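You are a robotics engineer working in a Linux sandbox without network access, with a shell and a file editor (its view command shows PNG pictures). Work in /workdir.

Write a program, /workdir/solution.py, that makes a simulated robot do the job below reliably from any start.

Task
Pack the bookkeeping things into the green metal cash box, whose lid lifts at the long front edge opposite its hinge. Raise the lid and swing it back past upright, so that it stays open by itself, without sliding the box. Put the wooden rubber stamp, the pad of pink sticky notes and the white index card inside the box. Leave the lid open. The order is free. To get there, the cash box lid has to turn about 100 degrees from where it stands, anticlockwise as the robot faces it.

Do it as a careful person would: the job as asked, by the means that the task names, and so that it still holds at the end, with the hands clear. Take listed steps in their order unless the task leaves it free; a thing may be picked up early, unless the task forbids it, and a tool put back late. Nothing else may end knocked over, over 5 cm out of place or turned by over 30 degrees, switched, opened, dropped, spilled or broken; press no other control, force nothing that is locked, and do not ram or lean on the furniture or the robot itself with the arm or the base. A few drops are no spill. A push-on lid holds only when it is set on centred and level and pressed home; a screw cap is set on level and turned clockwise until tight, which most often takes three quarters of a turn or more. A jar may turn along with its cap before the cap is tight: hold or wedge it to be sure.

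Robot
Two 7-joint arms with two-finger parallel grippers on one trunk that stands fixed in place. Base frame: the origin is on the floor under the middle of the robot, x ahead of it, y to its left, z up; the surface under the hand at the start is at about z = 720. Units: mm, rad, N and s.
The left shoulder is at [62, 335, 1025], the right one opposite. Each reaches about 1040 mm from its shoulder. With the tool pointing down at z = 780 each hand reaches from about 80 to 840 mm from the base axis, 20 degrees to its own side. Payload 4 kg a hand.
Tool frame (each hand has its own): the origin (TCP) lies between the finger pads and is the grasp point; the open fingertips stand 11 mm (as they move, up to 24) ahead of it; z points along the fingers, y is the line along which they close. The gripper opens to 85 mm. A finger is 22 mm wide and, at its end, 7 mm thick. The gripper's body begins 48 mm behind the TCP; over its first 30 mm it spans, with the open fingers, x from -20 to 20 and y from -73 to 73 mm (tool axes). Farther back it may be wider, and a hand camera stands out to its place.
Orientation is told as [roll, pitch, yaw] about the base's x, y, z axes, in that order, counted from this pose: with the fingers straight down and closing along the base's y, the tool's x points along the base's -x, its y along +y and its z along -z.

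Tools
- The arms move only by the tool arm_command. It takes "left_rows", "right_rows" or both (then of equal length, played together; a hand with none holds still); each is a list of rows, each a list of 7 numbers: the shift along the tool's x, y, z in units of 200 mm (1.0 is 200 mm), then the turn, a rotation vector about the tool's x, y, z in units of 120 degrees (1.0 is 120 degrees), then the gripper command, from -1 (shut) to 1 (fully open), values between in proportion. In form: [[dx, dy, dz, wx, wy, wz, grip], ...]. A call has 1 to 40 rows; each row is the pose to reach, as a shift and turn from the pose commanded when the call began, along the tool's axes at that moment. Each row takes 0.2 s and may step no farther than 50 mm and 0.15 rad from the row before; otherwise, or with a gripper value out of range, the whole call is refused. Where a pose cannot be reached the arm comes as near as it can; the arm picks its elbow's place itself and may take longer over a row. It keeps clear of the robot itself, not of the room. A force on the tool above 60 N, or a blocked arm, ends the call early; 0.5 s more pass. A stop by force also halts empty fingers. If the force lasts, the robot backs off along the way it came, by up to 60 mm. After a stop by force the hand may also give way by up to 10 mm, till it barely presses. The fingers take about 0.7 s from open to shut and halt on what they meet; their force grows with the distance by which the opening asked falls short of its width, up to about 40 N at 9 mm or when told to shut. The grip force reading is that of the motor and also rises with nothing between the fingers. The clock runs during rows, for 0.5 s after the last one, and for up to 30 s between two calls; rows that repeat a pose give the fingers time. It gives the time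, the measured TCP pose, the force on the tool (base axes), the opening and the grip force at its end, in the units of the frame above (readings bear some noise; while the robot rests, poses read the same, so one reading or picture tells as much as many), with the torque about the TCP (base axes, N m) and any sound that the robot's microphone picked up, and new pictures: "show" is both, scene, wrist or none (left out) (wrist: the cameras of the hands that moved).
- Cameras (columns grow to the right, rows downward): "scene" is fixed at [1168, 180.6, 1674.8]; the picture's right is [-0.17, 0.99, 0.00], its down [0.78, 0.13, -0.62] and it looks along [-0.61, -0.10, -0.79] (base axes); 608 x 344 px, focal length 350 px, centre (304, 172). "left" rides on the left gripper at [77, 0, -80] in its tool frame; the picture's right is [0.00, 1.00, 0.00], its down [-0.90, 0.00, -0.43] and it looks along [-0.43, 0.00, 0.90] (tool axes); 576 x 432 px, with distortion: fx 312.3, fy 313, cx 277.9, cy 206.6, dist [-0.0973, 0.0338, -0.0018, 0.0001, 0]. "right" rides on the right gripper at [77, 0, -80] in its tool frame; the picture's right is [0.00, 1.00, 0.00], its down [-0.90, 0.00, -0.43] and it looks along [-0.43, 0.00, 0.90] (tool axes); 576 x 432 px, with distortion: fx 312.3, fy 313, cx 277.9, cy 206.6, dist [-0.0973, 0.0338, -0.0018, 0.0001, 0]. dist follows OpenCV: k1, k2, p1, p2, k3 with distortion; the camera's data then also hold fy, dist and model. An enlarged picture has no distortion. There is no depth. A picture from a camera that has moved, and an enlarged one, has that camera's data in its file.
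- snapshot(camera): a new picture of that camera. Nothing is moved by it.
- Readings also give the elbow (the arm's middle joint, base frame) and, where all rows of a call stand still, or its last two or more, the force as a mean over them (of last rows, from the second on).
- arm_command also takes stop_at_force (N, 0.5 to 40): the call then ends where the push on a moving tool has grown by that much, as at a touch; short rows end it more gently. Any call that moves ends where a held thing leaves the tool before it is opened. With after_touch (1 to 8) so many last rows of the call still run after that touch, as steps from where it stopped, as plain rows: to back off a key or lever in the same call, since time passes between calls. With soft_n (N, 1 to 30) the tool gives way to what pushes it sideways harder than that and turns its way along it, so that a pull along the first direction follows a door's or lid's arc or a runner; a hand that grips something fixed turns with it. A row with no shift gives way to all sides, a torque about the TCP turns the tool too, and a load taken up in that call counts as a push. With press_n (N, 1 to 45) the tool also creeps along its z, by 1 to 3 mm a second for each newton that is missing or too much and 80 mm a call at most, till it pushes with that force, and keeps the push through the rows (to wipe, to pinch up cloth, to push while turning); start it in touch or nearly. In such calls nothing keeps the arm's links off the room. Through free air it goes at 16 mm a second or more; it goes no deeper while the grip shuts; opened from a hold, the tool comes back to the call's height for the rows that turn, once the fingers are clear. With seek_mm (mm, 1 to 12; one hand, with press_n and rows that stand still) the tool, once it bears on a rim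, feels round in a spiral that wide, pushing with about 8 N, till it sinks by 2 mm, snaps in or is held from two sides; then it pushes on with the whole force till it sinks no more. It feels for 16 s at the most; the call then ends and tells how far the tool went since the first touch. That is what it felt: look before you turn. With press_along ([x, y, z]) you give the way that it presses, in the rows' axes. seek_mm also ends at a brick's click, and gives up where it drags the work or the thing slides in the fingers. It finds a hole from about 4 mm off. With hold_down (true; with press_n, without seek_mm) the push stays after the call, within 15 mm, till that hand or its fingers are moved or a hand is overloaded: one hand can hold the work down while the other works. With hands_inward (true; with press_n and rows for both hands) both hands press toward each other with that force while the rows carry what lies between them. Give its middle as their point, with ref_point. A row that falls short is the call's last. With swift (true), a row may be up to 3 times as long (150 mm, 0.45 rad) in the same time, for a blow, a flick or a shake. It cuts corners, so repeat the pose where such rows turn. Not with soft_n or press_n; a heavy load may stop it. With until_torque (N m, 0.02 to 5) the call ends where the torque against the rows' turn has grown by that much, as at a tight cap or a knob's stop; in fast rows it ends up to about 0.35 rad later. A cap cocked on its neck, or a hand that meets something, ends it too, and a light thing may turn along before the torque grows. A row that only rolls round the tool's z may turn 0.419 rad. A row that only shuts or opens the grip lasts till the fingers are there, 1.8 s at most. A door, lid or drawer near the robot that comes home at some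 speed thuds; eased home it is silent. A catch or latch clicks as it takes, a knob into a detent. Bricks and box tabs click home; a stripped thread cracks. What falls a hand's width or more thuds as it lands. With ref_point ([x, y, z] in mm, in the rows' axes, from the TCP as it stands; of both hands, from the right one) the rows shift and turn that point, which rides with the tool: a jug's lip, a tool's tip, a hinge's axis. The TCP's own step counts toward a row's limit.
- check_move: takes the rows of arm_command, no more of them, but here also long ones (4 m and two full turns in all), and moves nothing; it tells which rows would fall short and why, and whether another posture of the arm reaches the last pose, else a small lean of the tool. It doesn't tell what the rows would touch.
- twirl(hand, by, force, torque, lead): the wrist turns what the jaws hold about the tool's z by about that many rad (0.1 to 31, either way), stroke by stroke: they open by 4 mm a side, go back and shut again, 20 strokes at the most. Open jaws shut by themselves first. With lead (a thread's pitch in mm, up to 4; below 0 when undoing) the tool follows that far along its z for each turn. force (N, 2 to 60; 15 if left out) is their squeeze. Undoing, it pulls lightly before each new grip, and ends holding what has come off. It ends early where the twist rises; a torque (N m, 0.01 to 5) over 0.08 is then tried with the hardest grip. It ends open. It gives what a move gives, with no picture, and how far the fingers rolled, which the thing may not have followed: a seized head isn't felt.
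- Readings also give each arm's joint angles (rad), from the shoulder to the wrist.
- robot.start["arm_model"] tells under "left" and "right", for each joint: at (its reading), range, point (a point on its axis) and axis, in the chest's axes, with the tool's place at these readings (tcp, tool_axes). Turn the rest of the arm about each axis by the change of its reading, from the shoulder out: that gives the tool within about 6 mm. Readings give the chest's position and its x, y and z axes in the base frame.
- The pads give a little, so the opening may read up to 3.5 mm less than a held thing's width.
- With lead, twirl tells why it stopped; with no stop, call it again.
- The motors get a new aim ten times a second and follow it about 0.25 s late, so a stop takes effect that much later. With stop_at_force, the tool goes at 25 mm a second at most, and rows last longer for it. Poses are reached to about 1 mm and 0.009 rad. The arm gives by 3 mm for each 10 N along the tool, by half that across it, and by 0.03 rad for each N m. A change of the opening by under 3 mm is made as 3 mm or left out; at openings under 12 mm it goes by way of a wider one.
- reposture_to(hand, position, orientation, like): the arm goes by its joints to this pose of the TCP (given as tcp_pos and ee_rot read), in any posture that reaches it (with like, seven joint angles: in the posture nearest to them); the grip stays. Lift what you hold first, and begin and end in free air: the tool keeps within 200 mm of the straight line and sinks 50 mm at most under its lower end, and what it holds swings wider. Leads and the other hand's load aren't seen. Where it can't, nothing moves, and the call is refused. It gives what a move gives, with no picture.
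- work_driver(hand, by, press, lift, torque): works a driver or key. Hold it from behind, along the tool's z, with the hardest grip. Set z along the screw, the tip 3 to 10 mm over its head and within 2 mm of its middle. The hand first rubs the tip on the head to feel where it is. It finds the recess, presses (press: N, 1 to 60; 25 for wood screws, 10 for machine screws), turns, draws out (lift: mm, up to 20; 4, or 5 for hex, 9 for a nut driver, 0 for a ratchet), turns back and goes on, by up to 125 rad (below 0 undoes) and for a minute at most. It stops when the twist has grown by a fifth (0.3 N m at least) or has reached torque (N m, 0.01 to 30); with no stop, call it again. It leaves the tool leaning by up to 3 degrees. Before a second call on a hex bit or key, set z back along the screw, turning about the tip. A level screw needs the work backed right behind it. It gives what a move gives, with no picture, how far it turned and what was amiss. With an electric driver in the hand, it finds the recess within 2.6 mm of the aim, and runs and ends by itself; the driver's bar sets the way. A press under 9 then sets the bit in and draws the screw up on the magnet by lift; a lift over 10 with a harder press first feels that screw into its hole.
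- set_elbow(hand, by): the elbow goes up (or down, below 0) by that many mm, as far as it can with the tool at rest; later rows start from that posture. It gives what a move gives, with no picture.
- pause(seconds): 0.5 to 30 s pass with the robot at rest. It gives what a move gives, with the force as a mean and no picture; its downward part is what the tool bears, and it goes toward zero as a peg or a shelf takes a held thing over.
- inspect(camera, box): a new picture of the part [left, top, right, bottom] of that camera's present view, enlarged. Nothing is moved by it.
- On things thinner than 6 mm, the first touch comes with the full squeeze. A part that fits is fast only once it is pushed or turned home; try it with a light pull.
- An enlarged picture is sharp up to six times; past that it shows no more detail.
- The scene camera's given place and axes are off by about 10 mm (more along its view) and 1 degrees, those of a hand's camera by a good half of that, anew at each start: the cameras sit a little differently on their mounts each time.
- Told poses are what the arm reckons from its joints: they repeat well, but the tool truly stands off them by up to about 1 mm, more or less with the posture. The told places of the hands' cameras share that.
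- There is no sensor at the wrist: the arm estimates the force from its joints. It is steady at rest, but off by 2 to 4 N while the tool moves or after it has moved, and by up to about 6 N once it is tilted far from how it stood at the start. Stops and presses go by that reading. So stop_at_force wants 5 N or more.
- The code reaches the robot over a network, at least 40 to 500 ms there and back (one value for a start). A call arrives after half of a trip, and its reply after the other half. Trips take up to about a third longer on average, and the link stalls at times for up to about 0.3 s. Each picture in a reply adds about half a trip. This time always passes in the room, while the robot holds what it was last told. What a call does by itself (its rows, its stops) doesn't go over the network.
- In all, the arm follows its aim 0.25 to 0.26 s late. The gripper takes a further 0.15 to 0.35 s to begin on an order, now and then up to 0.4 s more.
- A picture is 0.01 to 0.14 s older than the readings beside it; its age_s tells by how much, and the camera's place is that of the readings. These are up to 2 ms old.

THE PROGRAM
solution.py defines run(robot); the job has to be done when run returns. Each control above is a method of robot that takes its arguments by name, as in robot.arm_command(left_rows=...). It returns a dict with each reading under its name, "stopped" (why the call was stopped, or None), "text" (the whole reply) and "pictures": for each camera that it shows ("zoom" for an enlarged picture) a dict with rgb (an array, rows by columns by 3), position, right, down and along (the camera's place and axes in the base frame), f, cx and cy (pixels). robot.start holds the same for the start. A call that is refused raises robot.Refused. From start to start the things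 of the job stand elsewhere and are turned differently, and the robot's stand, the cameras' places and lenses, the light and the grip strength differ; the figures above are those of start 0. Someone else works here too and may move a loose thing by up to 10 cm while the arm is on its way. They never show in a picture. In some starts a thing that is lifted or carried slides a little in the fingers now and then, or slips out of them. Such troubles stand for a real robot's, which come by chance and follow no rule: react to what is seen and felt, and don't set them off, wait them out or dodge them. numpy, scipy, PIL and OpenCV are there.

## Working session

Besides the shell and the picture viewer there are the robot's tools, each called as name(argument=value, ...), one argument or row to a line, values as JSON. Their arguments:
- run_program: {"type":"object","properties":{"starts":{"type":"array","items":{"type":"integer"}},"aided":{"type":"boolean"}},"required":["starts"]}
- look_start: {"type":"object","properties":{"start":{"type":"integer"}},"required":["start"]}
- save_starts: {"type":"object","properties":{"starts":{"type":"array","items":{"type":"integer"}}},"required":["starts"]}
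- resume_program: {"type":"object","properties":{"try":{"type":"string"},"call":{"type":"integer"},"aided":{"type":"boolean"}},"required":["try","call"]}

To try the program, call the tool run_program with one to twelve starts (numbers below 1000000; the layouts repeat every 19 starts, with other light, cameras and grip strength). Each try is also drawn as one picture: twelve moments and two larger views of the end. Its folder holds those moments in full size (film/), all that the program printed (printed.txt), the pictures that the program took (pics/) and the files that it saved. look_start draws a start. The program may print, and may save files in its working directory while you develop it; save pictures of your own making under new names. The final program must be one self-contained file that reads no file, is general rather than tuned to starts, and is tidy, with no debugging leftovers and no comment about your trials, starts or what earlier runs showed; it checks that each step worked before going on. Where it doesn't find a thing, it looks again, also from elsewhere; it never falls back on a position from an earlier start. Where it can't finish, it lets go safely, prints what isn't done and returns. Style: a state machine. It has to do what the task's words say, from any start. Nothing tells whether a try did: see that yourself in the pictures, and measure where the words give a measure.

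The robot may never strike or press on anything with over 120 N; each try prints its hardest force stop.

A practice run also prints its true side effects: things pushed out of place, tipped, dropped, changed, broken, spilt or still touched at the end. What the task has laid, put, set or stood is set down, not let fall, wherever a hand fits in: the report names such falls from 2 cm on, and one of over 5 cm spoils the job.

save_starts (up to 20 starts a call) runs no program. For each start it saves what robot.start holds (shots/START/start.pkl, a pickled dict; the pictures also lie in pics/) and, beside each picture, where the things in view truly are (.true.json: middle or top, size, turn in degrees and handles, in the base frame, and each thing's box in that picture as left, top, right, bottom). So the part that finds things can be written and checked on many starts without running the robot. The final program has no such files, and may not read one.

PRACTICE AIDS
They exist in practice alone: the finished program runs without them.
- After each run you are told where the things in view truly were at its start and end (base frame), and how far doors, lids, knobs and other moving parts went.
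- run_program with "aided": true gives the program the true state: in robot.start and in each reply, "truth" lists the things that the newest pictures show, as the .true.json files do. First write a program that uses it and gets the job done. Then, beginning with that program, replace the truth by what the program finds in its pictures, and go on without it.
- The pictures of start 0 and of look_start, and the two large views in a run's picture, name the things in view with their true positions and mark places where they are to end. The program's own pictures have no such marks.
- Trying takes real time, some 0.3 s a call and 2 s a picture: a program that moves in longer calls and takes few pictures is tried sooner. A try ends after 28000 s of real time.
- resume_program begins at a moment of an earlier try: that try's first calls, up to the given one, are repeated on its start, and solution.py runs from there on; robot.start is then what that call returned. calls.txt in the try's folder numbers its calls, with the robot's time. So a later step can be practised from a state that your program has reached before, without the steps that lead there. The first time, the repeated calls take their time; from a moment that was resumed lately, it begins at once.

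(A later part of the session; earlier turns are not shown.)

```bash
cd /workdir && sed -n 1,300p src/p5_job.py
```

```text
# ---------------------------------------------------------------- the job

ORDER = (PAD, CARD, STAMP)
MOST_TRIES = 8
SWEEP = [(520, 60), (700, 160), (800, 320), (720, -60), (880, 120), (420, -60)]
UPRIGHT_POSTURE = (0.3, 0.4, 0.2, 1.55, -0.1, 1.25, 1.5)
LEVEL_POSTURE = (-0.7, 0.9, 0.2, 1.85, 1.5, -1.7, 1.15)


class Packer:
    """The state machine. Each state does one step, checks it, and gives the next state."""

    def __init__(self, robot):
        self.robot = robot
        self.left, self.right = Arm(robot, "left"), Arm(robot, "right")
        self.scene = Scene()
        self.tries = Counter()
        self.thing = None
        self.grip = self.seen_grip = None
        self.parking = None
        self.taken, self.fallen = set(), set()
        self.hand_is_level = False

    def run(self):
        state = self.choose
        while state:
            try:
                state = state()
            except (Trouble, self.robot.Refused) as trouble:
                print(f"{state.__name__}: {trouble}")
                state = self.recover if self.may_try("recover", 5 * MOST_TRIES) else self.report

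    # ---- states

    def choose(self):
        scene = self.scene
        self.parking = None
        if scene.box is None:
            return self.find_box if self.may_try("box") else self.report
        if scene.edge is None:
            return self.survey if self.may_try("survey") else self.report
        if scene.lid_angle < LID_STAYS:
            for self.thing in (STAMP, PAD):
                if hinders_lid(self.left, scene, self.thing) and self.may_try(("park", self.thing)):
                    return self.find_parking
            return self.open_lid if self.may_try("lid") else self.finish
        for self.thing in ORDER:
            if not scene.holds(self.thing) and self.may_try(self.thing):
                return self.locate
        return self.review if self.may_try("review", 3) else self.finish

    def find_box(self):
        for arm in (self.left, self.right):
            arm.unflip_shoulder()
        rough = next(filter(None, map(see_box, self.views_for_box())), None)
        if rough is None:
            raise Trouble("the box was not found")
        self.measure_box(rough[0])
        self.watch_box()
        return self.choose

    def survey(self):
        """Finds the things that may be in the lid's way, and the table's edge."""
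        scene = self.scene
        spot = scene.box.out((190, 110, 0))
        self.travel(self.left, Pose(spot + UP * (140 + 30 * self.tries["survey"]), attitude(yaw_of(scene.box) + np.pi)))
        view = self.left.look()
        for name in (PAD, STAMP):
            seen = see_thing(view, name, spot, 400)
            if seen:
                scene.things[name] = seen[0]
            else:
                self.find(name)
        rough = see_table_edge(view, spot) or see_table_edge(self.scene_view(), spot)
        if rough is not None:
            spot = rough.out((0, -150, 0))
            scene.edge = see_table_edge(self.look_at(spot, WIDE_LOOK), spot)
        if scene.edge is None:
            raise Trouble("the table's edge was not found")
        return self.choose

    def find_parking(self):
        scene = self.scene
        if CARD not in scene.things:
            self.find(CARD)
        for spot in scene.box.out([(300, 130, 0), (40, 215, 0)]):
            view = self.look_at(spot, WIDE_LOOK)
            self.parking = (self.parking or []) + list(parking_spots(scene.without(self.thing), view))
        if not self.parking:
            raise Trouble(f"there is no bare place for the {self.thing}")
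        return self.locate

    def open_lid(self):
        right, scene = self.right, self.scene
        self.travel(self.left, self.resting_pose())
        self.travel(right, Pose(scene.box.out((-80, 0, 135)), attitude(yaw_of(scene.box) + np.pi / 2)))
        quality, box = track_box(right.look(), scene.box, 0.0)
        if quality < 0.75 or np.linalg.norm(box.place - scene.box.place) > 12:
            box = scene.box
            self.measure_box(box)
            if np.linalg.norm(box.place - scene.box.place) > 6:
                raise Trouble("the box has moved")
        scene.box = box
        radius = 172.5 - wrapped(1.5 * (self.tries["lid"] - 1), 9)
        before, under = (lid_hand(box, 0, r, -12, radians(15), 70, radians(12)) for r in (200, radius))
        right.go(right.pose.shifted(60 * UP))
        right.open_to(70)
        right.go(before.shifted(150 * UP))
        right.go(before)
        right.go(under, 8)
        stopped = right.play(*zip(*lid_stroke(box, radius)))
        right.play(right.line(right.pose, right.pose.backed(52)))
        scene.lid_angle = LID_OPEN
        if stopped:
            raise Trouble(f"the lid did not follow: {stopped}")
        self.watch_box()
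        return self.choose

    def locate(self):
        if not self.find(self.thing):
            raise Trouble(f"the {self.thing} was not found")
        if self.scene.holds(self.thing):
            return self.choose
        return self.slide_card if self.thing == CARD else self.grasp

    def grasp(self):
        """Closes in on the pad or the stamp, looking again on the way, and lifts it."""
        left, scene, name = self.left, self.scene, self.thing
        goal = best_grasp(left, scene, name, self.spots())
        if goal is None:
            if name == PAD:
                return self.slide_pad
            raise Trouble(f"there is no room to take the {name}")
        for distance in (90, 45):
            self.travel(left, goal.backed(distance))
            self.check_place(100, 8)
            goal = cheapest(((angle_between(goal, pose), pose) for _, pose in ranked(grasps(left, scene, name))),
                            f"take the {name}")
        left.open_to(WIDE_OPENING[name])
        left.go(goal.backed(30))
        if left.feel(goal):
            raise Trouble(f"a finger met something beside the {name}")
        left.open_to(0)
        if not self.still_holds():
            raise Trouble(f"the fingers did not close on the {name}")
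        self.grip = goal.inverse() * scene.things[name]
        self.seen_grip = track_held(left.look(), name, left.pose, self.grip) or self.grip
        self.taken.add(name)
        left.go(self.raised(OVER_TABLE), 8)
        return self.set_down

    def set_down(self):
        """Lowers the pad or the stamp till it rests, in the box or on a parking spot, and lets go.

        One that has slid in the fingers is set down beside the box instead, to be taken anew.
        """
        left, scene, name = self.left, self.scene, self.thing
        goal = cheapest([best_set_down(left, scene, name, self.grip, self.spots())], f"set the {name} down")
        if self.parking:
            self.travel(left, goal.shifted(OVER_TABLE * UP))
        else:
            self.carry_to_porch(goal)
            if self.has_slid() and self.may_try(("take anew", name), 3):
                goal = left.pose.shifted(UP * (scene.things[name].place - (left.pose * self.grip).place))
            else:
                self.travel(left, goal.shifted(OVER_FLOOR * UP), SAG[name])
        if not left.feel(goal.shifted(12 * UP), 5):
            left.feel(goal.shifted(-10 * UP), 2)
        self.check_hold()
        if left.pose.place[2] - goal.place[2] > OVER_FLOOR - 3:
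            raise Trouble(f"the {name} met something on its way down")
        scene.things[name] = goal * self.grip
        self.grip = None
        self.fallen.discard(name)
        left.open_to(WIDE_OPENING[name])
        left.go(left.pose.shifted(OVER_RIM * UP), 20)
        return self.check

    def slide_pad(self):
        """Draws the pad out of a corner in which the open fingers have no room."""
        start, end = cheapest(pad_strokes(self.left, self.scene), f"slide the {PAD}")
        self.travel(self.left, start.shifted(60 * UP))
        self.left.open_to(DRAG_OPENING)
        self.draw(start, end)
        return self.choose

    def slide_card(self):
        """Draws the card under the fingertips, stroke by stroke, till nearly half of it overhangs."""
        left, scene = self.left, self.scene
        for name in (STAMP, PAD):
            if hinders_card(left, scene, name) and self.may_try(("park", name)):
                self.thing = name
                return self.find_parking
        for _ in range(10):
            if scene.inside_edge(scene.things[CARD].place) < CARD_INSIDE_EDGE + 5:
                return self.pinch_card
            start, end = cheapest(card_strokes(left, scene, 110), "slide the card")
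            self.travel(left, start.shifted(50 * UP))
            self.check_place(30, 10)
            left.open_to(DRAG_OPENING)
            left.go(start.shifted(8 * UP))
            self.draw(start, end)
        raise Trouble("the card does not slide to the edge")

    def pinch_card(self):
        """Takes the overhanging card by its faces and brings it in over the table."""
        def way_in(pose):
            return [pose.backed(PINCH_RUN).shifted(120 * UP), pose.backed(PINCH_RUN), pose]

        left, scene = self.left, self.scene
        self.level_hand()
        goal = cheapest(card_pinches(left, scene), "take the card", lambda pose: left.reaches(way_in(pose)))
        left.open_to(PINCH_OPENING)
        for pose in way_in(goal)[:2]:
            left.go(pose)
        met_something = left.feel(goal)
        if not met_something:
            left.open_to(0)
        if not self.still_holds():
            left.open_to(PINCH_OPENING)
            for pose in way_in(goal)[1::-1]:
                left.go(pose, 20)
            raise Trouble("a finger met something beside the card" if met_something else "the fingers missed the card")
        self.grip = left.pose.inverse() * scene.things[CARD]
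        self.taken.add(CARD)
        left.go(goal.shifted(22 * UP), 8)
        tilted = turned(-goal.axes[:, 0] * radians(25)) @ goal.axes
        left.go(Pose(goal.place + 80 * UP - 60 * scene.edge.axes[:, 0], tilted), 20)
        return self.lay_card

    def lay_card(self):
        """Stands the card's far edge on the box's floor and lets its near edge down on the lower finger."""
        left, scene = self.left, self.scene
        touch = cheapest(card_lay_downs(left, scene, self.grip), "lay the card down")[0][0]
        self.carry_to_porch(touch)
        self.travel(left, touch.shifted(OVER_RIM * UP), SAG[CARD])
        view = self.right.look().hiding([left.pose.out(part) for part in finger_shape(0)], 4)
        self.grip = track_held(view, CARD, left.pose, self.grip) or self.grip
        steps = cheapest(card_lay_downs(left, scene, self.grip), "lay the card down")
        touch = steps[0][0]
        left.go(touch.shifted(OVER_RIM * UP))
        left.feel(touch, 5)
        self.check_hold()
        if left.pose.place[2] - touch.place[2] > 15:
            raise Trouble("the card met something on its way down")
        laid = scene.box.into((touch * self.grip).place)
        scene.things[CARD] = Pose(scene.box.out((*laid[:2], BOX_FLOOR)), scene.box.axes)
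        self.grip = None
        self.fallen.discard(CARD)
        left.follow(*zip(*steps))
        left.go(left.pose.backed(25).shifted(10 * UP), 10)
        left.go(left.pose.shifted(OVER_RIM * UP), 20)
        self.stand_hand_up()
        return self.check

    def check(self):
        if not self.find(self.thing):
            raise Trouble(f"the {self.thing} is not where it was left")
        return self.choose

    def review(self):
        """Looks once more at all that should be in the box, and at the lid."""
        scene = self.scene
        view = self.look_at(scene.box.place, WIDE_LOOK)
        for name in ORDER:
            if scene.holds(name) and self.glimpse_in_box(view, name) is None:
                self.find(name)
        self.travel(self.left, self.resting_pose())
        self.watch_box()
        return self.choose if self.undone() else self.finish

    def recover(self):
        """Backs off from a step that failed. What is still held is put down; else the work is chosen anew."""
        left, scene, name = self.left, self.scene, self.thing
        left.reading = self.right.reading = self.robot.pause(seconds=1)
        if self.grip is not None and self.still_holds():
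            if not self.may_try(("put", name), 3):
                return self.put_back
            left.play(left.line(left.pose, self.raised(30), 15))
            return self.lay_card if name == CARD else self.set_down
        slipped = self.grip is not None
        if slipped:
            scene.things[name] = flat_pose((*middle_of(name, left.pose * self.grip)[:2], 0), TABLE)
            self.fallen.add(name)
            self.grip = None
        if left.pose.place[2] < TABLE + 130:
            may_pinch = left.read("opening") > DRAG_OPENING + 5 and name in (PAD, STAMP)
            left.open_to(WIDE_OPENING[name] if may_pinch else max(left.asked_opening, DRAG_OPENING))
            left.play(left.line(left.pose, self.raised(90), 20))
        self.stand_hand_up()
        if scene.box is not None:
            self.travel(left, self.resting_pose())
            self.watch_box()
        return self.check if slipped else self.choose

    def put_back(self):
        """Sets what cannot be packed down where it was taken from."""
        left, scene, name = self.left, self.scene, self.thing
        goal = scene.things[name] * self.grip.inverse()
        self.travel(left, goal.shifted(OVER_RIM * UP))
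```

```bash
cd /workdir && sed -n 300,560p src/p5_job.py
```

```text
        self.travel(left, goal.shifted(OVER_RIM * UP))
        left.feel(goal)
        self.grip = None
        left.open_to(PINCH_OPENING if name == CARD else WIDE_OPENING[name])
        left.go(left.pose.backed(PINCH_RUN), 20)
        return self.recover

    def finish(self):
        self.travel(self.left, self.resting_pose())
        self.travel(self.right, self.watching_pose())
        return self.report

    def report(self):
        if self.grip is not None:
            self.left.feel(self.left.pose.shifted(-300 * UP), 5)
            self.left.open_to(WIDE_OPENING[self.thing])
            self.left.play(self.left.line(self.left.pose, self.left.pose.shifted(OVER_RIM * UP)))
        undone = self.undone()
        print("Not done: " + "; ".join(undone) if undone else "The lid is open and all three things are in the box.")
        for name in ORDER:
            if name in self.fallen and self.scene.holds(name):
                print(f"The {name} was not set down: it slipped out of the fingers and fell into the box.")
        return None

    # ---- keeping track

    def may_try(self, what, most=MOST_TRIES):
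        self.tries[what] += 1
        return self.tries[what] <= most

    def undone(self):
        lid = ["the lid is not open"] if self.scene.lid_angle < LID_STAYS else []
        return lid + [f"the {name} was not seen in the box" for name in ORDER if not self.scene.holds(name)]

    def spots(self):
        return self.parking or list(box_spots(self.scene, self.thing))

    def still_holds(self):
        opening = self.left.read("opening")
        return opening > 1 and abs(opening - GRIP_WIDTH[self.thing]) < 8

    def check_hold(self):
        if not self.still_holds():
            raise Trouble(f"the {self.thing} has slipped out")

    def has_slid(self):
        """Looks whether the held thing has moved since the fingers closed on it."""
        left, name, before = self.left, self.thing, self.seen_grip
        now = track_held(left.look(), name, left.pose, before) or before
        shift = np.linalg.norm(middle_of(name, now) - middle_of(name, before))
        return shift > 3.5 or angle_between(now, before) > radians(8)

    # ---- getting about

    def watching_pose(self):
        toward = yaw_of(self.scene.box) + radians(35)
        return Pose(self.scene.box.place - 280 * heading(toward) + 250 * UP, attitude(toward, radians(72), toward))

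    def resting_pose(self):
        return Pose(self.left.shoulder + (440, -70, -20), attitude(radians(-90)))

    def left_balls(self):
        if self.grip is None:
            return hand_balls(self.left.asked_opening)
        return np.vstack([hand_balls(GRIP_WIDTH[self.thing]), thing_balls(self.thing, self.grip)])

    def raised(self, height):
        """The left hand's pose at a greater height: straight up, or back along the fingers if that is more open."""
        start, others = self.left.pose, self.scene.without(self.thing)
        goals = [start.shifted(height * UP), start.backed(height / max(-start.axes[2, 2], 0.7))]
        return max(goals, key=lambda goal: min(others.room(self.left_balls(), self.left.line(start, goal, 10)), 6))

    def travel(self, arm, goal, sag=0.0):
        """Takes a hand to a pose, clear of all that is known: with what it holds, or else opening on the way.

        Room is left for a held thing to hang lower by sag.
        """
        name = self.thing
        if arm is self.left and self.grip is not None:
            balls = np.vstack([self.left_balls(), thing_balls(name, self.grip.shifted(-sag * UP @ goal.axes))])
            arm.follow(self.scene.without(name).route(arm, goal, balls, middle_of(name, self.grip)))
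            self.check_hold()
        elif arm.miss(goal) > 3 or arm.asked_opening != OPEN:
            poses = self.scene.route(arm, goal, hand_balls(OPEN))
            poses += poses[-1:] * (0 if arm.asked_opening == OPEN else 3)
            arm.follow(poses, [OPEN] * len(poses))

    def carry_to_porch(self, goal):
        """Carries a thing low over the table to the box's left end, and makes sure that the box is still there."""
        for _, porch in ranked(porches(self.left, self.scene, self.thing, self.grip, goal))[:1]:
            self.travel(self.left, porch)
        if self.watch_box():
            raise Trouble("the box has moved")

    def draw(self, start, end):
        """Sets the fingertips on a flat thing, draws it along a stroke, and looks where it has got to."""
        left, scene, name = self.left, self.scene, self.thing
        if not left.feel(start.shifted(-16 * UP), 2):
            raise Trouble(f"the fingers did not touch the {name}")
        end = Pose(at_height(end.place, left.pose.place[2]), end.axes)
        left.play(left.line(left.pose, end, 3), press_n=14, press_along=(-UP @ end.axes).tolist())
        left.play(left.line(left.pose, left.pose.shifted(50 * UP), 10))
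        scene.things[name] = scene.things[name].shifted(0.9 * level(end.place - start.place))
        if not self.find(name):
            raise Trouble(f"the {name} went out of sight")

    def level_hand(self):
        """Brings the left arm into the posture in which its fingers lie level and point at the table."""
        toward = radians(-45)
        self.travel(self.left, self.resting_pose())
        self.left.reposture(Pose(self.left.shoulder + (540, 95, -25), attitude(toward - np.pi / 2, np.pi / 2, toward)),
                            LEVEL_POSTURE)
        self.hand_is_level = True

    def stand_hand_up(self):
        """Brings a level left hand back into the arm's upright posture, high beside the table."""
        if self.hand_is_level:
            left, rest = self.left, self.resting_pose()
            self.travel(left, Pose(rest.place + (100, 0, 0), left.pose.axes))
            left.reposture(rest, UPRIGHT_POSTURE)
            self.hand_is_level = False

    # ---- looking

    def scene_view(self):
        return View(self.robot.snapshot(camera="scene")["pictures"]["scene"])

    def views_for_box(self):
        yield self.right.look()
        yield self.scene_view()
        yield self.left.look()
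        for spot in ((480, -200), (600, -350), (600, -50)):
            self.travel(self.right, Pose(at_height(spot, TABLE + 330), attitude(np.pi)))
            yield self.right.look()

    def measure_box(self, rough):
        """Finds the box and its lid anew, from above a rough pose and clear of a left hand that waits beside it."""
        right, place = self.right, rough.out((0, 0 if self.grip is None else -100, 300))
        for twist in (right.twist(right.pose), yaw_of(rough) + radians(170)):
            self.travel(right, Pose(place, attitude(twist)))
        seen = see_box(right.look())
        if seen is None:
            raise Trouble("the box is not where it seemed to be")
        self.scene.box, self.scene.lid_angle = seen

    def watch_box(self):
        """Looks at the box and its lid from where the right hand waits. Tells whether they have changed."""
        scene, before = self.scene, self.scene.lid_angle
        self.travel(self.right, self.watching_pose())
        view = self.right.look().hiding([self.left.pose.out(corners((-50, 115), (-75, 75), (25, -320)))])
        lid_angle = see_lid(view, scene.box)
        if lid_angle is None:
            return False
        scene.lid_angle = lid_angle
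        quality, box = track_box(view, scene.box, lid_angle)
        moved = quality < 0.6 or np.linalg.norm(box.place - scene.box.place) > 18 \
            or angle_between(box, scene.box) > radians(4)
        if moved:
            self.measure_box(scene.box)
            self.travel(self.right, self.watching_pose())
        return moved or scene.lid_angle != before

    def look_at(self, spot, distance, fruitless=()):
        self.travel(self.left, cheapest(viewpoints(self.left, self.scene, spot, distance, fruitless), "look"))
        return self.left.look()

    def masked(self, view, name, place):
        """The view without the parts in which the box, its lid or another thing may cover a thing at a place."""
        scene = self.scene
        body, *lid = box_shape(scene.box, scene.lid_angle)
        spot, eye = scene.box.into(np.array([place, view.camera.place]))[:, :2]
        beyond = np.abs(spot) > BOX_HALF
        behind_box = beyond.any() and (eye * np.sign(spot) < BOX_HALF)[beyond].all()
        others = [pose.out(part) for other, pose in scene.things.items() for part in SHAPES[other]
                  if other != name and (name == CARD or other == STAMP)]
        return view.hiding([body] if behind_box else [], 10).hiding(lid + others)

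    def check_place(self, half, tolerance):
        """Looks from where the hand is whether the thing still lies where it was found, and notes its pose.

        If this view keeps disagreeing with the close looks that find the thing, those are trusted.
        """
        name = self.thing
        place = self.scene.things[name].place
        seen = see_thing(self.masked(self.left.look(), name, place), name, place, half)
        if seen and np.linalg.norm(seen[0].place - place) < tolerance:
            self.scene.things[name] = seen[0]
        elif self.may_try(("find anew", name), 3):
            raise Trouble(f"the {name} is not where it was")

    def glimpse_in_box(self, view, name):
        """A rough pose for a thing that has been taken up, if its colour shows in the box; or None."""
        box = self.scene.box
        return see_colour_in_box(self.masked(view, name, box.place), name, box) if name in self.taken else None

    def guesses(self, name):
        """Places where a thing may be: where it was, what the scene camera shows, and what wider looks show."""
        scene = self.scene
        last = scene.things.pop(name, None)
        wide = [at_height(spot, TABLE) for spot in SWEEP]
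        if scene.lid_angle > LID_STAYS:
            wide.insert(0, scene.box.place)
        if last is not None:
            yield last.place
            wide.insert(0, last.place)
        for pose in see_thing(self.scene_view(), name, at_height((680, 130), TABLE), 330)[:2]:
            yield pose.place
        for spot in wide:
            view = self.look_at(spot, WIDE_LOOK)
            seen = see_thing(view, name, spot, 220)[:2] or filter(None, [self.glimpse_in_box(view, name)])
            for pose in seen:
                yield pose.place

    def find(self, name):
        """Tries each guess with a close look, and notes the thing's pose. Tells whether it was found."""
        scene, fruitless = self.scene, []
        for guess in self.guesses(name):
            for _ in range(2):
                spot = at_height(guess, TABLE + (40 if name == STAMP else 0))
                view = self.masked(self.look_at(spot, CLOSE_LOOK, fruitless), name, guess)
                seen = see_thing(view, name, guess, 110, scene.ground(guess))
                if not seen or np.linalg.norm(level(seen[0].place - guess)) < 50:
                    break
                guess = seen[0].place
            pose = seen[0] if seen else self.glimpse_in_box(view, name)
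            if pose is None and scene.in_box(guess):
                pose = self.glimpse_in_box(self.look_at(scene.box.place, WIDE_LOOK), name)
            if pose is not None:
                scene.things[name] = pose
                if name == CARD and not scene.holds(CARD):
                    self.refine_edge(view, pose.place)
                return True
            fruitless.append(view.tool)
        return False

    def refine_edge(self, view, near):
        """Takes the table's edge from the view that showed the card, so that both share their errors."""
        edge = see_table_edge(view, near)
        if edge is not None and abs(self.scene.inside_edge(edge.place)) < 12 \
                and abs(wrapped(yaw_of(edge) - yaw_of(self.scene.edge))) < radians(3):
            self.scene.edge = edge


def run(robot):
    Packer(robot).run()
```

```bash
cd /workdir && cat sm.py | head -40; for s in 89 90 91 92; do echo == $s; cat runs/042_start$s/printed.txt; grep -h "^END" runs/042_start$s/log.txt; done; ls runs/042_start89
```

```text
import sys,glob,re
for run in sys.argv[1].split(','):
  for d in sorted(glob.glob(f'/workdir/runs/{run}_start*'),key=lambda d:int(d.split('start')[1])):
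    L=open(d+'/log.txt').read().split('\n'); print('==',d.split('/')[-1],L[-2][:150]); n=0;st=''
    for l in L:
        m=re.match(r'  #(\d+)',l)
        if m: n=int(m[1])
        if l.startswith('STATE'): st=' '.join(l.split('|')[0].split()[1:3])
        if l.startswith(('TROUBLE','FAULT')) or re.search(r'see_\w+ .*(\[\]|None)$',l) and 'survey' not in st or 'REFUSED' in l or 'heard' in l or 'check stop' in l or re.search('(track_held.*|fit_mount) +None',l) or ('carry' in l and len(sys.argv)>2): print('  ',n,st,'|',re.sub(r'\s+',' ',l)[:130] if 'heard' not in l else 'heard'+l.split('heard')[1][:30])
== 89
set_down: stopped in row 9 (left hand): the held thing left the tool; the commanded pose is now the measured one
set_down: stopped in row 10 (left hand): the held thing left the tool; the commanded pose is now the measured one
grasp: stopped in row 3 (left hand): the held thing left the tool; the commanded pose is now the measured one
pinch_card: the fingers missed the card
lay_card: the box has moved
set_down: the box has moved
The lid is open and all three things are in the box.
END cpu 55.043062504 {'box': 1, 'survey': 1, 'lid': 1, 'sticky-note pad': 4, 'recover': 6, 'index card': 2, ('put', 'index card'): 1, 'rubber stamp': 2, ('put', 'rubber stamp'): 1, ('take anew', 'rubber stamp'): 1, 'review': 1}
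== 90
grasp: the sticky-note pad is not where it was
lay_card: the box has moved
set_down: the box has moved
The lid is open and all three things are in the box.
END cpu 50.40598548 {'box': 1, 'survey': 1, ('park', 'sticky-note pad'): 2, ('find anew', 'sticky-note pad'): 1, 'recover': 3, 'lid': 1, 'sticky-note pad': 1, 'index card': 1, ('put', 'index card'): 1, 'rubber stamp': 2, ('put', 'rubber stamp'): 1, ('take anew', 'rubber stamp'): 1, 'review': 1}
== 91
set_down: stopped in row 26 (left hand): the held thing left the tool; the commanded pose is now the measured one
lay_card: the box has moved
set_down: the box has moved
The lid is open and all three things are in the box.
END cpu 52.610706403 {'box': 1, 'survey': 1, 'lid': 1, 'sticky-note pad': 2, 'recover': 3, 'index card': 1, ('put', 'index card'): 1, 'rubber stamp': 2, ('put', 'rubber stamp'): 1, ('take anew', 'rubber stamp'): 1, 'review': 1}
== 92
lay_card: the box has moved
set_down: the box has moved
The lid is open and all three things are in the box.
END cpu 46.092888176 {'box': 1, 'survey': 1, ('park', 'rubber stamp'): 1, 'lid': 1, 'sticky-note pad': 1, 'index card': 1, 'recover': 2, ('put', 'index card'): 1, 'rubber stamp': 2, ('put', 'rubber stamp'): 1, ('take anew', 'rubber stamp'): 1, 'review': 1}
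calls.txt
film
film.png
log.txt
pics
printed.txt
solution.py
v001.pkl
v006.pkl
v010.pkl
v013.pkl
v017.pkl
v023.pkl
v036.pkl
v039.pkl
v042.pkl
v045.pkl
v050.pkl
v059.pkl
v063.pkl
v066.pkl
v069.pkl
v072.pkl
v077.pkl
v086.pkl
v090.pkl
v093.pkl
v096.pkl
v099.pkl
v104.pkl
v111.pkl
v114.pkl
v117.pkl
v120.pkl
v123.pkl
v128.pkl
v132.pkl
v133.pkl
v142.pkl
v143.pkl
v146.pkl
v149.pkl
v157.pkl
v179.pkl
v182.pkl
v185.pkl
v189.pkl
v197.pkl
v200.pkl
v208.pkl
v225.pkl
v231.pkl
v238.pkl
v241.pkl
v253.pkl
v256.pkl
v259.pkl
v262.pkl
v267.pkl
v274.pkl
v280.pkl
v287.pkl
v290.pkl
v297.pkl
v298.pkl
v301.pkl
v304.pkl
v309.pkl
v313.pkl
v314.pkl
v324.pkl
v327.pkl
v331.pkl
```

```bash
cd /workdir && grep -n "STATE\|TROUBLE\|track_held" runs/042_start89/log.txt | cut -c1-220
```

```text
1:STATE find_box None | box None 0.0 edge None {}
13:STATE survey None | box [ 520.1 -189.1  720.    44.6] 0.0 edge None {}
24:STATE open_lid sticky-note pad | box [ 520.1 -189.1  720.    44.6] 0.0 edge [553.1 262.8 720.  134.4] {'sticky': array([536.2,  81.1, 720. ,  29.7]), 'rubber': array([598. , 163.9, 720. , 124.8])}
43:STATE locate sticky-note pad | box [ 519.2 -186.4  720.    44.3] 105.0 edge [553.1 262.8 720.  134.4] {'sticky': array([536.2,  81.1, 720. ,  29.7]), 'rubber': array([598. , 163.9, 720. , 124.8])}
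47:STATE grasp sticky-note pad | box [ 519.2 -186.4  720.    44.3] 105.0 edge [553.1 262.8 720.  134.4] {'rubber': array([598. , 163.9, 720. , 124.8]), 'sticky': array([535.3,  82.2, 720. ,  29.8])}
59:      track_held sticky-note pad [ 0.9 -0.2  2.2  0.2]
61:STATE set_down sticky-note pad | box [ 519.2 -186.4  720.    44.3] 105.0 edge [553.1 262.8 720.  134.4] {'rubber': array([598. , 163.9, 720. , 124.8]), 'sticky': array([534.9,  81.6, 720. ,  29.8])}
64:TROUBLE set_down stopped in row 9 (left hand): the held thing left the tool; the commanded pose is now the measured one
65:STATE recover sticky-note pad | box [ 519.2 -186.4  720.    44.3] 105.0 edge [553.1 262.8 720.  134.4] {'rubber': array([598. , 163.9, 720. , 124.8]), 'sticky': array([534.9,  81.6, 720. ,  29.8])}
72:STATE check sticky-note pad | box [ 519.2 -186.4  720.    44.3] 105.0 edge [553.1 262.8 720.  134.4] {'rubber': array([598. , 163.9, 720. , 124.8]), 'sticky': array([419.1,  20.5, 720. ,   0. ])}
77:STATE locate sticky-note pad | box [ 519.2 -186.4  720.    44.3] 105.0 edge [553.1 262.8 720.  134.4] {'rubber': array([598. , 163.9, 720. , 124.8]), 'sticky': array([453.6,  51.1, 720. ,  37.1])}
81:STATE grasp sticky-note pad | box [ 519.2 -186.4  720.    44.3] 105.0 edge [553.1 262.8 720.  134.4] {'rubber': array([598. , 163.9, 720. , 124.8]), 'sticky': array([454.2,  51.9, 720. ,  37.1])}
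93:      track_held sticky-note pad [-0.6  0.1  0.6  1.1]
95:STATE set_down sticky-note pad | box [ 519.2 -186.4  720.    44.3] 105.0 edge [553.1 262.8 720.  134.4] {'rubber': array([598. , 163.9, 720. , 124.8]), 'sticky': array([453.1,  51.1, 720. ,  37. ])}
98:TROUBLE set_down stopped in row 10 (left hand): the held thing left the tool; the commanded pose is now the measured one
99:STATE recover sticky-note pad | box [ 519.2 -186.4  720.    44.3] 105.0 edge [553.1 262.8 720.  134.4] {'rubber': array([598. , 163.9, 720. , 124.8]), 'sticky': array([453.1,  51.1, 720. ,  37. ])}
106:STATE check sticky-note pad | box [ 519.2 -186.4  720.    44.3] 105.0 edge [553.1 262.8 720.  134.4] {'rubber': array([598. , 163.9, 720. , 124.8]), 'sticky': array([366.7, -29.7, 720. ,   0. ])}
111:STATE locate sticky-note pad | box [ 519.2 -186.4  720.    44.3] 105.0 edge [553.1 262.8 720.  134.4] {'rubber': array([598. , 163.9, 720. , 124.8]), 'sticky': array([363.1, -12.3, 720. ,  30.1])}
115:STATE grasp sticky-note pad | box [ 519.2 -186.4  720.    44.3] 105.0 edge [553.1 262.8 720.  134.4] {'rubber': array([598. , 163.9, 720. , 124.8]), 'sticky': array([362.8, -11.8, 720. ,  30.1])}
127:      track_held sticky-note pad [-0.7  0.4  0.8  0.7]
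129:TROUBLE grasp stopped in row 3 (left hand): the held thing left the tool; the commanded pose is now the measured one
130:STATE recover sticky-note pad | box [ 519.2 -186.4  720.    44.3] 105.0 edge [553.1 262.8 720.  134.4] {'rubber': array([598. , 163.9, 720. , 124.8]), 'sticky': array([362.9, -12.1, 720. ,  30. ])}
137:STATE check sticky-note pad | box [ 519.2 -186.4  720.    44.3] 105.0 edge [553.1 262.8 720.  134.4] {'rubber': array([598. , 163.9, 720. , 124.8]), 'sticky': array([362.6, -13. , 720. ,   0. ])}
141:STATE locate sticky-note pad | box [ 519.2 -186.4  720.    44.3] 105.0 edge [553.1 262.8 720.  134.4] {'rubber': array([598. , 163.9, 720. , 124.8]), 'sticky': array([370.9,  -7.3, 720. ,  29.1])}
145:STATE grasp sticky-note pad | box [ 519.2 -186.4  720.    44.3] 105.0 edge [553.1 262.8 720.  134.4] {'rubber': array([598. , 163.9, 720. , 124.8]), 'sticky': array([371.5,  -7. , 720. ,  29.2])}
157:      track_held sticky-note pad [-0.5  0.5  1.   0.4]
159:STATE set_down sticky-note pad | box [ 519.2 -186.4  720.    44.3] 105.0 edge [553.1 262.8 720.  134.4] {'rubber': array([598. , 163.9, 720. , 124.8]), 'sticky': array([371.4,  -7.1, 720. ,  29.1])}
165:      track_held sticky-note pad [ 0.6 -0.6  0.   0.9]
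172:STATE check sticky-note pad | box [ 519.2 -186.4  720.    44.3] 105.0 edge [553.1 262.8 720.  134.4] {'rubber': array([598. , 163.9, 720. , 124.8]), 'sticky': array([ 519.5, -158.1,  724. ,  -45.7])}
176:STATE locate index card | box [ 519.2 -186.4  720.    44.3] 105.0 edge [553.1 262.8 720.  134.4] {'rubber': array([598. , 163.9, 720. , 124.8]), 'sticky': array([ 518.9, -158.5,  724. ,   44.2])}
183:STATE slide_card index card | box [ 519.2 -186.4  720.    44.3] 105.0 edge [707.1 419.8 720.  134.6] {'rubber': array([598. , 163.9, 720. , 124.8]), 'sticky': array([ 518.9, -158.5,  724. ,   44.2]), 'index ': array(
196:STATE pinch_card index card | box [ 519.2 -186.4  720.    44.3] 105.0 edge [705.5 418.9 720.  134.6] {'rubber': array([598. , 163.9, 720. , 124.8]), 'sticky': array([ 518.9, -158.5,  724. ,   44.2]), 'index ': array(
209:TROUBLE pinch_card the fingers missed the card
210:STATE recover index card | box [ 519.2 -186.4  720.    44.3] 105.0 edge [705.5 418.9 720.  134.6] {'rubber': array([598. , 163.9, 720. , 124.8]), 'sticky': array([ 518.9, -158.5,  724. ,   44.2]), 'index ': array([71
219:STATE locate index card | box [ 519.2 -186.4  720.    44.3] 105.0 edge [705.5 418.9 720.  134.6] {'rubber': array([598. , 163.9, 720. , 124.8]), 'sticky': array([ 518.9, -158.5,  724. ,   44.2]), 'index ': array([716
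227:STATE slide_card index card | box [ 519.2 -186.4  720.    44.3] 105.0 edge [684.7 395.3 720.  134.5] {'rubber': array([598. , 163.9, 720. , 124.8]), 'sticky': array([ 518.9, -158.5,  724. ,   44.2]), 'index ': array(
253:STATE pinch_card index card | box [ 519.2 -186.4  720.    44.3] 105.0 edge [682.  395.5 720.  134.6] {'rubber': array([598. , 163.9, 720. , 124.8]), 'sticky': array([ 518.9, -158.5,  724. ,   44.2]), 'index ': array(
263:STATE lay_card index card | box [ 499.2 -146.4  720.    44.3] 105.0 edge [682.  395.5 720.  134.6] {'rubber': array([598. , 163.9, 720. , 124.8]), 'sticky': array([ 518.9, -158.5,  724. ,   44.2]), 'index ': array([6
276:TROUBLE lay_card the box has moved
277:STATE recover index card | box [ 521.4 -189.8  720.    44.6] 105.0 edge [682.  395.5 720.  134.6] {'rubber': array([598. , 163.9, 720. , 124.8]), 'sticky': array([ 518.9, -158.5,  724. ,   44.2]), 'index ': array([69
280:STATE lay_card index card | box [ 521.4 -189.8  720.    44.6] 105.0 edge [682.  395.5 720.  134.6] {'rubber': array([598. , 163.9, 720. , 124.8]), 'sticky': array([ 518.9, -158.5,  724. ,   44.2]), 'index ': array([6
288:      track_held index card [-2.6 -0.   9.5  2.2]
296:STATE check index card | box [ 521.4 -189.8  720.    44.6] 105.0 edge [682.  395.5 720.  134.6] {'rubber': array([598. , 163.9, 720. , 124.8]), 'sticky': array([ 518.9, -158.5,  724. ,   44.2]), 'index ': array([ 577
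301:STATE locate rubber stamp | box [ 521.4 -189.8  720.    44.6] 105.0 edge [682.  395.5 720.  134.6] {'rubber': array([598. , 163.9, 720. , 124.8]), 'sticky': array([ 518.9, -158.5,  724. ,   44.2]), 'index ': array([ 
305:STATE grasp rubber stamp | box [ 521.4 -189.8  720.    44.6] 105.0 edge [682.  395.5 720.  134.6] {'sticky': array([ 518.9, -158.5,  724. ,   44.2]), 'index ': array([ 569.5, -239.3,  724. ,   43.9]), 'rubber': array
317:      track_held rubber stamp [-1.5  0.3  1.3  4.1]
319:STATE set_down rubber stamp | box [ 501.4 -139.8  720.    44.6] 105.0 edge [682.  395.5 720.  134.6] {'sticky': array([ 518.9, -158.5,  724. ,   44.2]), 'index ': array([ 569.5, -239.3,  724. ,   43.9]), 'rubber': ar
332:TROUBLE set_down the box has moved
333:STATE recover rubber stamp | box [ 520.7 -188.8  720.    44.3] 105.0 edge [682.  395.5 720.  134.6] {'sticky': array([ 518.9, -158.5,  724. ,   44.2]), 'index ': array([ 569.5, -239.3,  724. ,   43.9]), 'rubber': arr
336:STATE set_down rubber stamp | box [ 520.7 -188.8  720.    44.3] 105.0 edge [682.  395.5 720.  134.6] {'sticky': array([ 518.9, -158.5,  724. ,   44.2]), 'index ': array([ 569.5, -239.3,  724. ,   43.9]), 'rubber': ar
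344:      track_held rubber stamp [ 1.   0.3 10.7  0.7]
349:STATE check rubber stamp | box [ 520.7 -188.8  720.    44.3] 105.0 edge [682.  395.5 720.  134.6] {'sticky': array([ 518.9, -158.5,  724. ,   44.2]), 'index ': array([ 569.5, -239.3,  724. ,   43.9]), 'rubber': array
353:STATE locate rubber stamp | box [ 520.7 -188.8  720.    44.3] 105.0 edge [682.  395.5 720.  134.6] {'sticky': array([ 518.9, -158.5,  724. ,   44.2]), 'index ': array([ 569.5, -239.3,  724. ,   43.9]), 'rubber': arra
356:STATE grasp rubber stamp | box [ 520.7 -188.8  720.    44.3] 105.0 edge [682.  395.5 720.  134.6] {'sticky': array([ 518.9, -158.5,  724. ,   44.2]), 'index ': array([ 569.5, -239.3,  724. ,   43.9]), 'rubber': array
368:      track_held rubber stamp [1.  0.5 0.3 1.7]
370:STATE set_down rubber stamp | box [ 520.7 -188.8  720.    44.3] 105.0 edge [682.  395.5 720.  134.6] {'sticky': array([ 518.9, -158.5,  724. ,   44.2]), 'index ': array([ 569.5, -239.3,  724. ,   43.9]), 'rubber': ar
376:      track_held rubber stamp [-0.9 -1.3 -0.2  2.3]
384:STATE check rubber stamp | box [ 520.7 -188.8  720.    44.3] 105.0 edge [682.  395.5 720.  134.6] {'sticky': array([ 518.9, -158.5,  724. ,   44.2]), 'index ': array([ 569.5, -239.3,  724. ,   43.9]), 'rubber': array
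388:STATE review rubber stamp | box [ 520.7 -188.8  720.    44.3] 105.0 edge [682.  395.5 720.  134.6] {'sticky': array([ 518.9, -158.5,  724. ,   44.2]), 'index ': array([ 569.5, -239.3,  724. ,   43.9]), 'rubber': arra
398:STATE finish rubber stamp | box [ 520.7 -188.8  720.    44.3] 105.0 edge [682.  395.5 720.  134.6] {'sticky': array([ 518.9, -158.5,  724. ,   44.2]), 'index ': array([ 569.5, -239.3,  724. ,   43.9]), 'rubber': arra
399:STATE report rubber stamp | box [ 520.7 -188.8  720.    44.3] 105.0 edge [682.  395.5 720.  134.6] {'sticky': array([ 518.9, -158.5,  724. ,   44.2]), 'index ': array([ 569.5, -239.3,  724. ,   43.9]), 'rubber': arra
```

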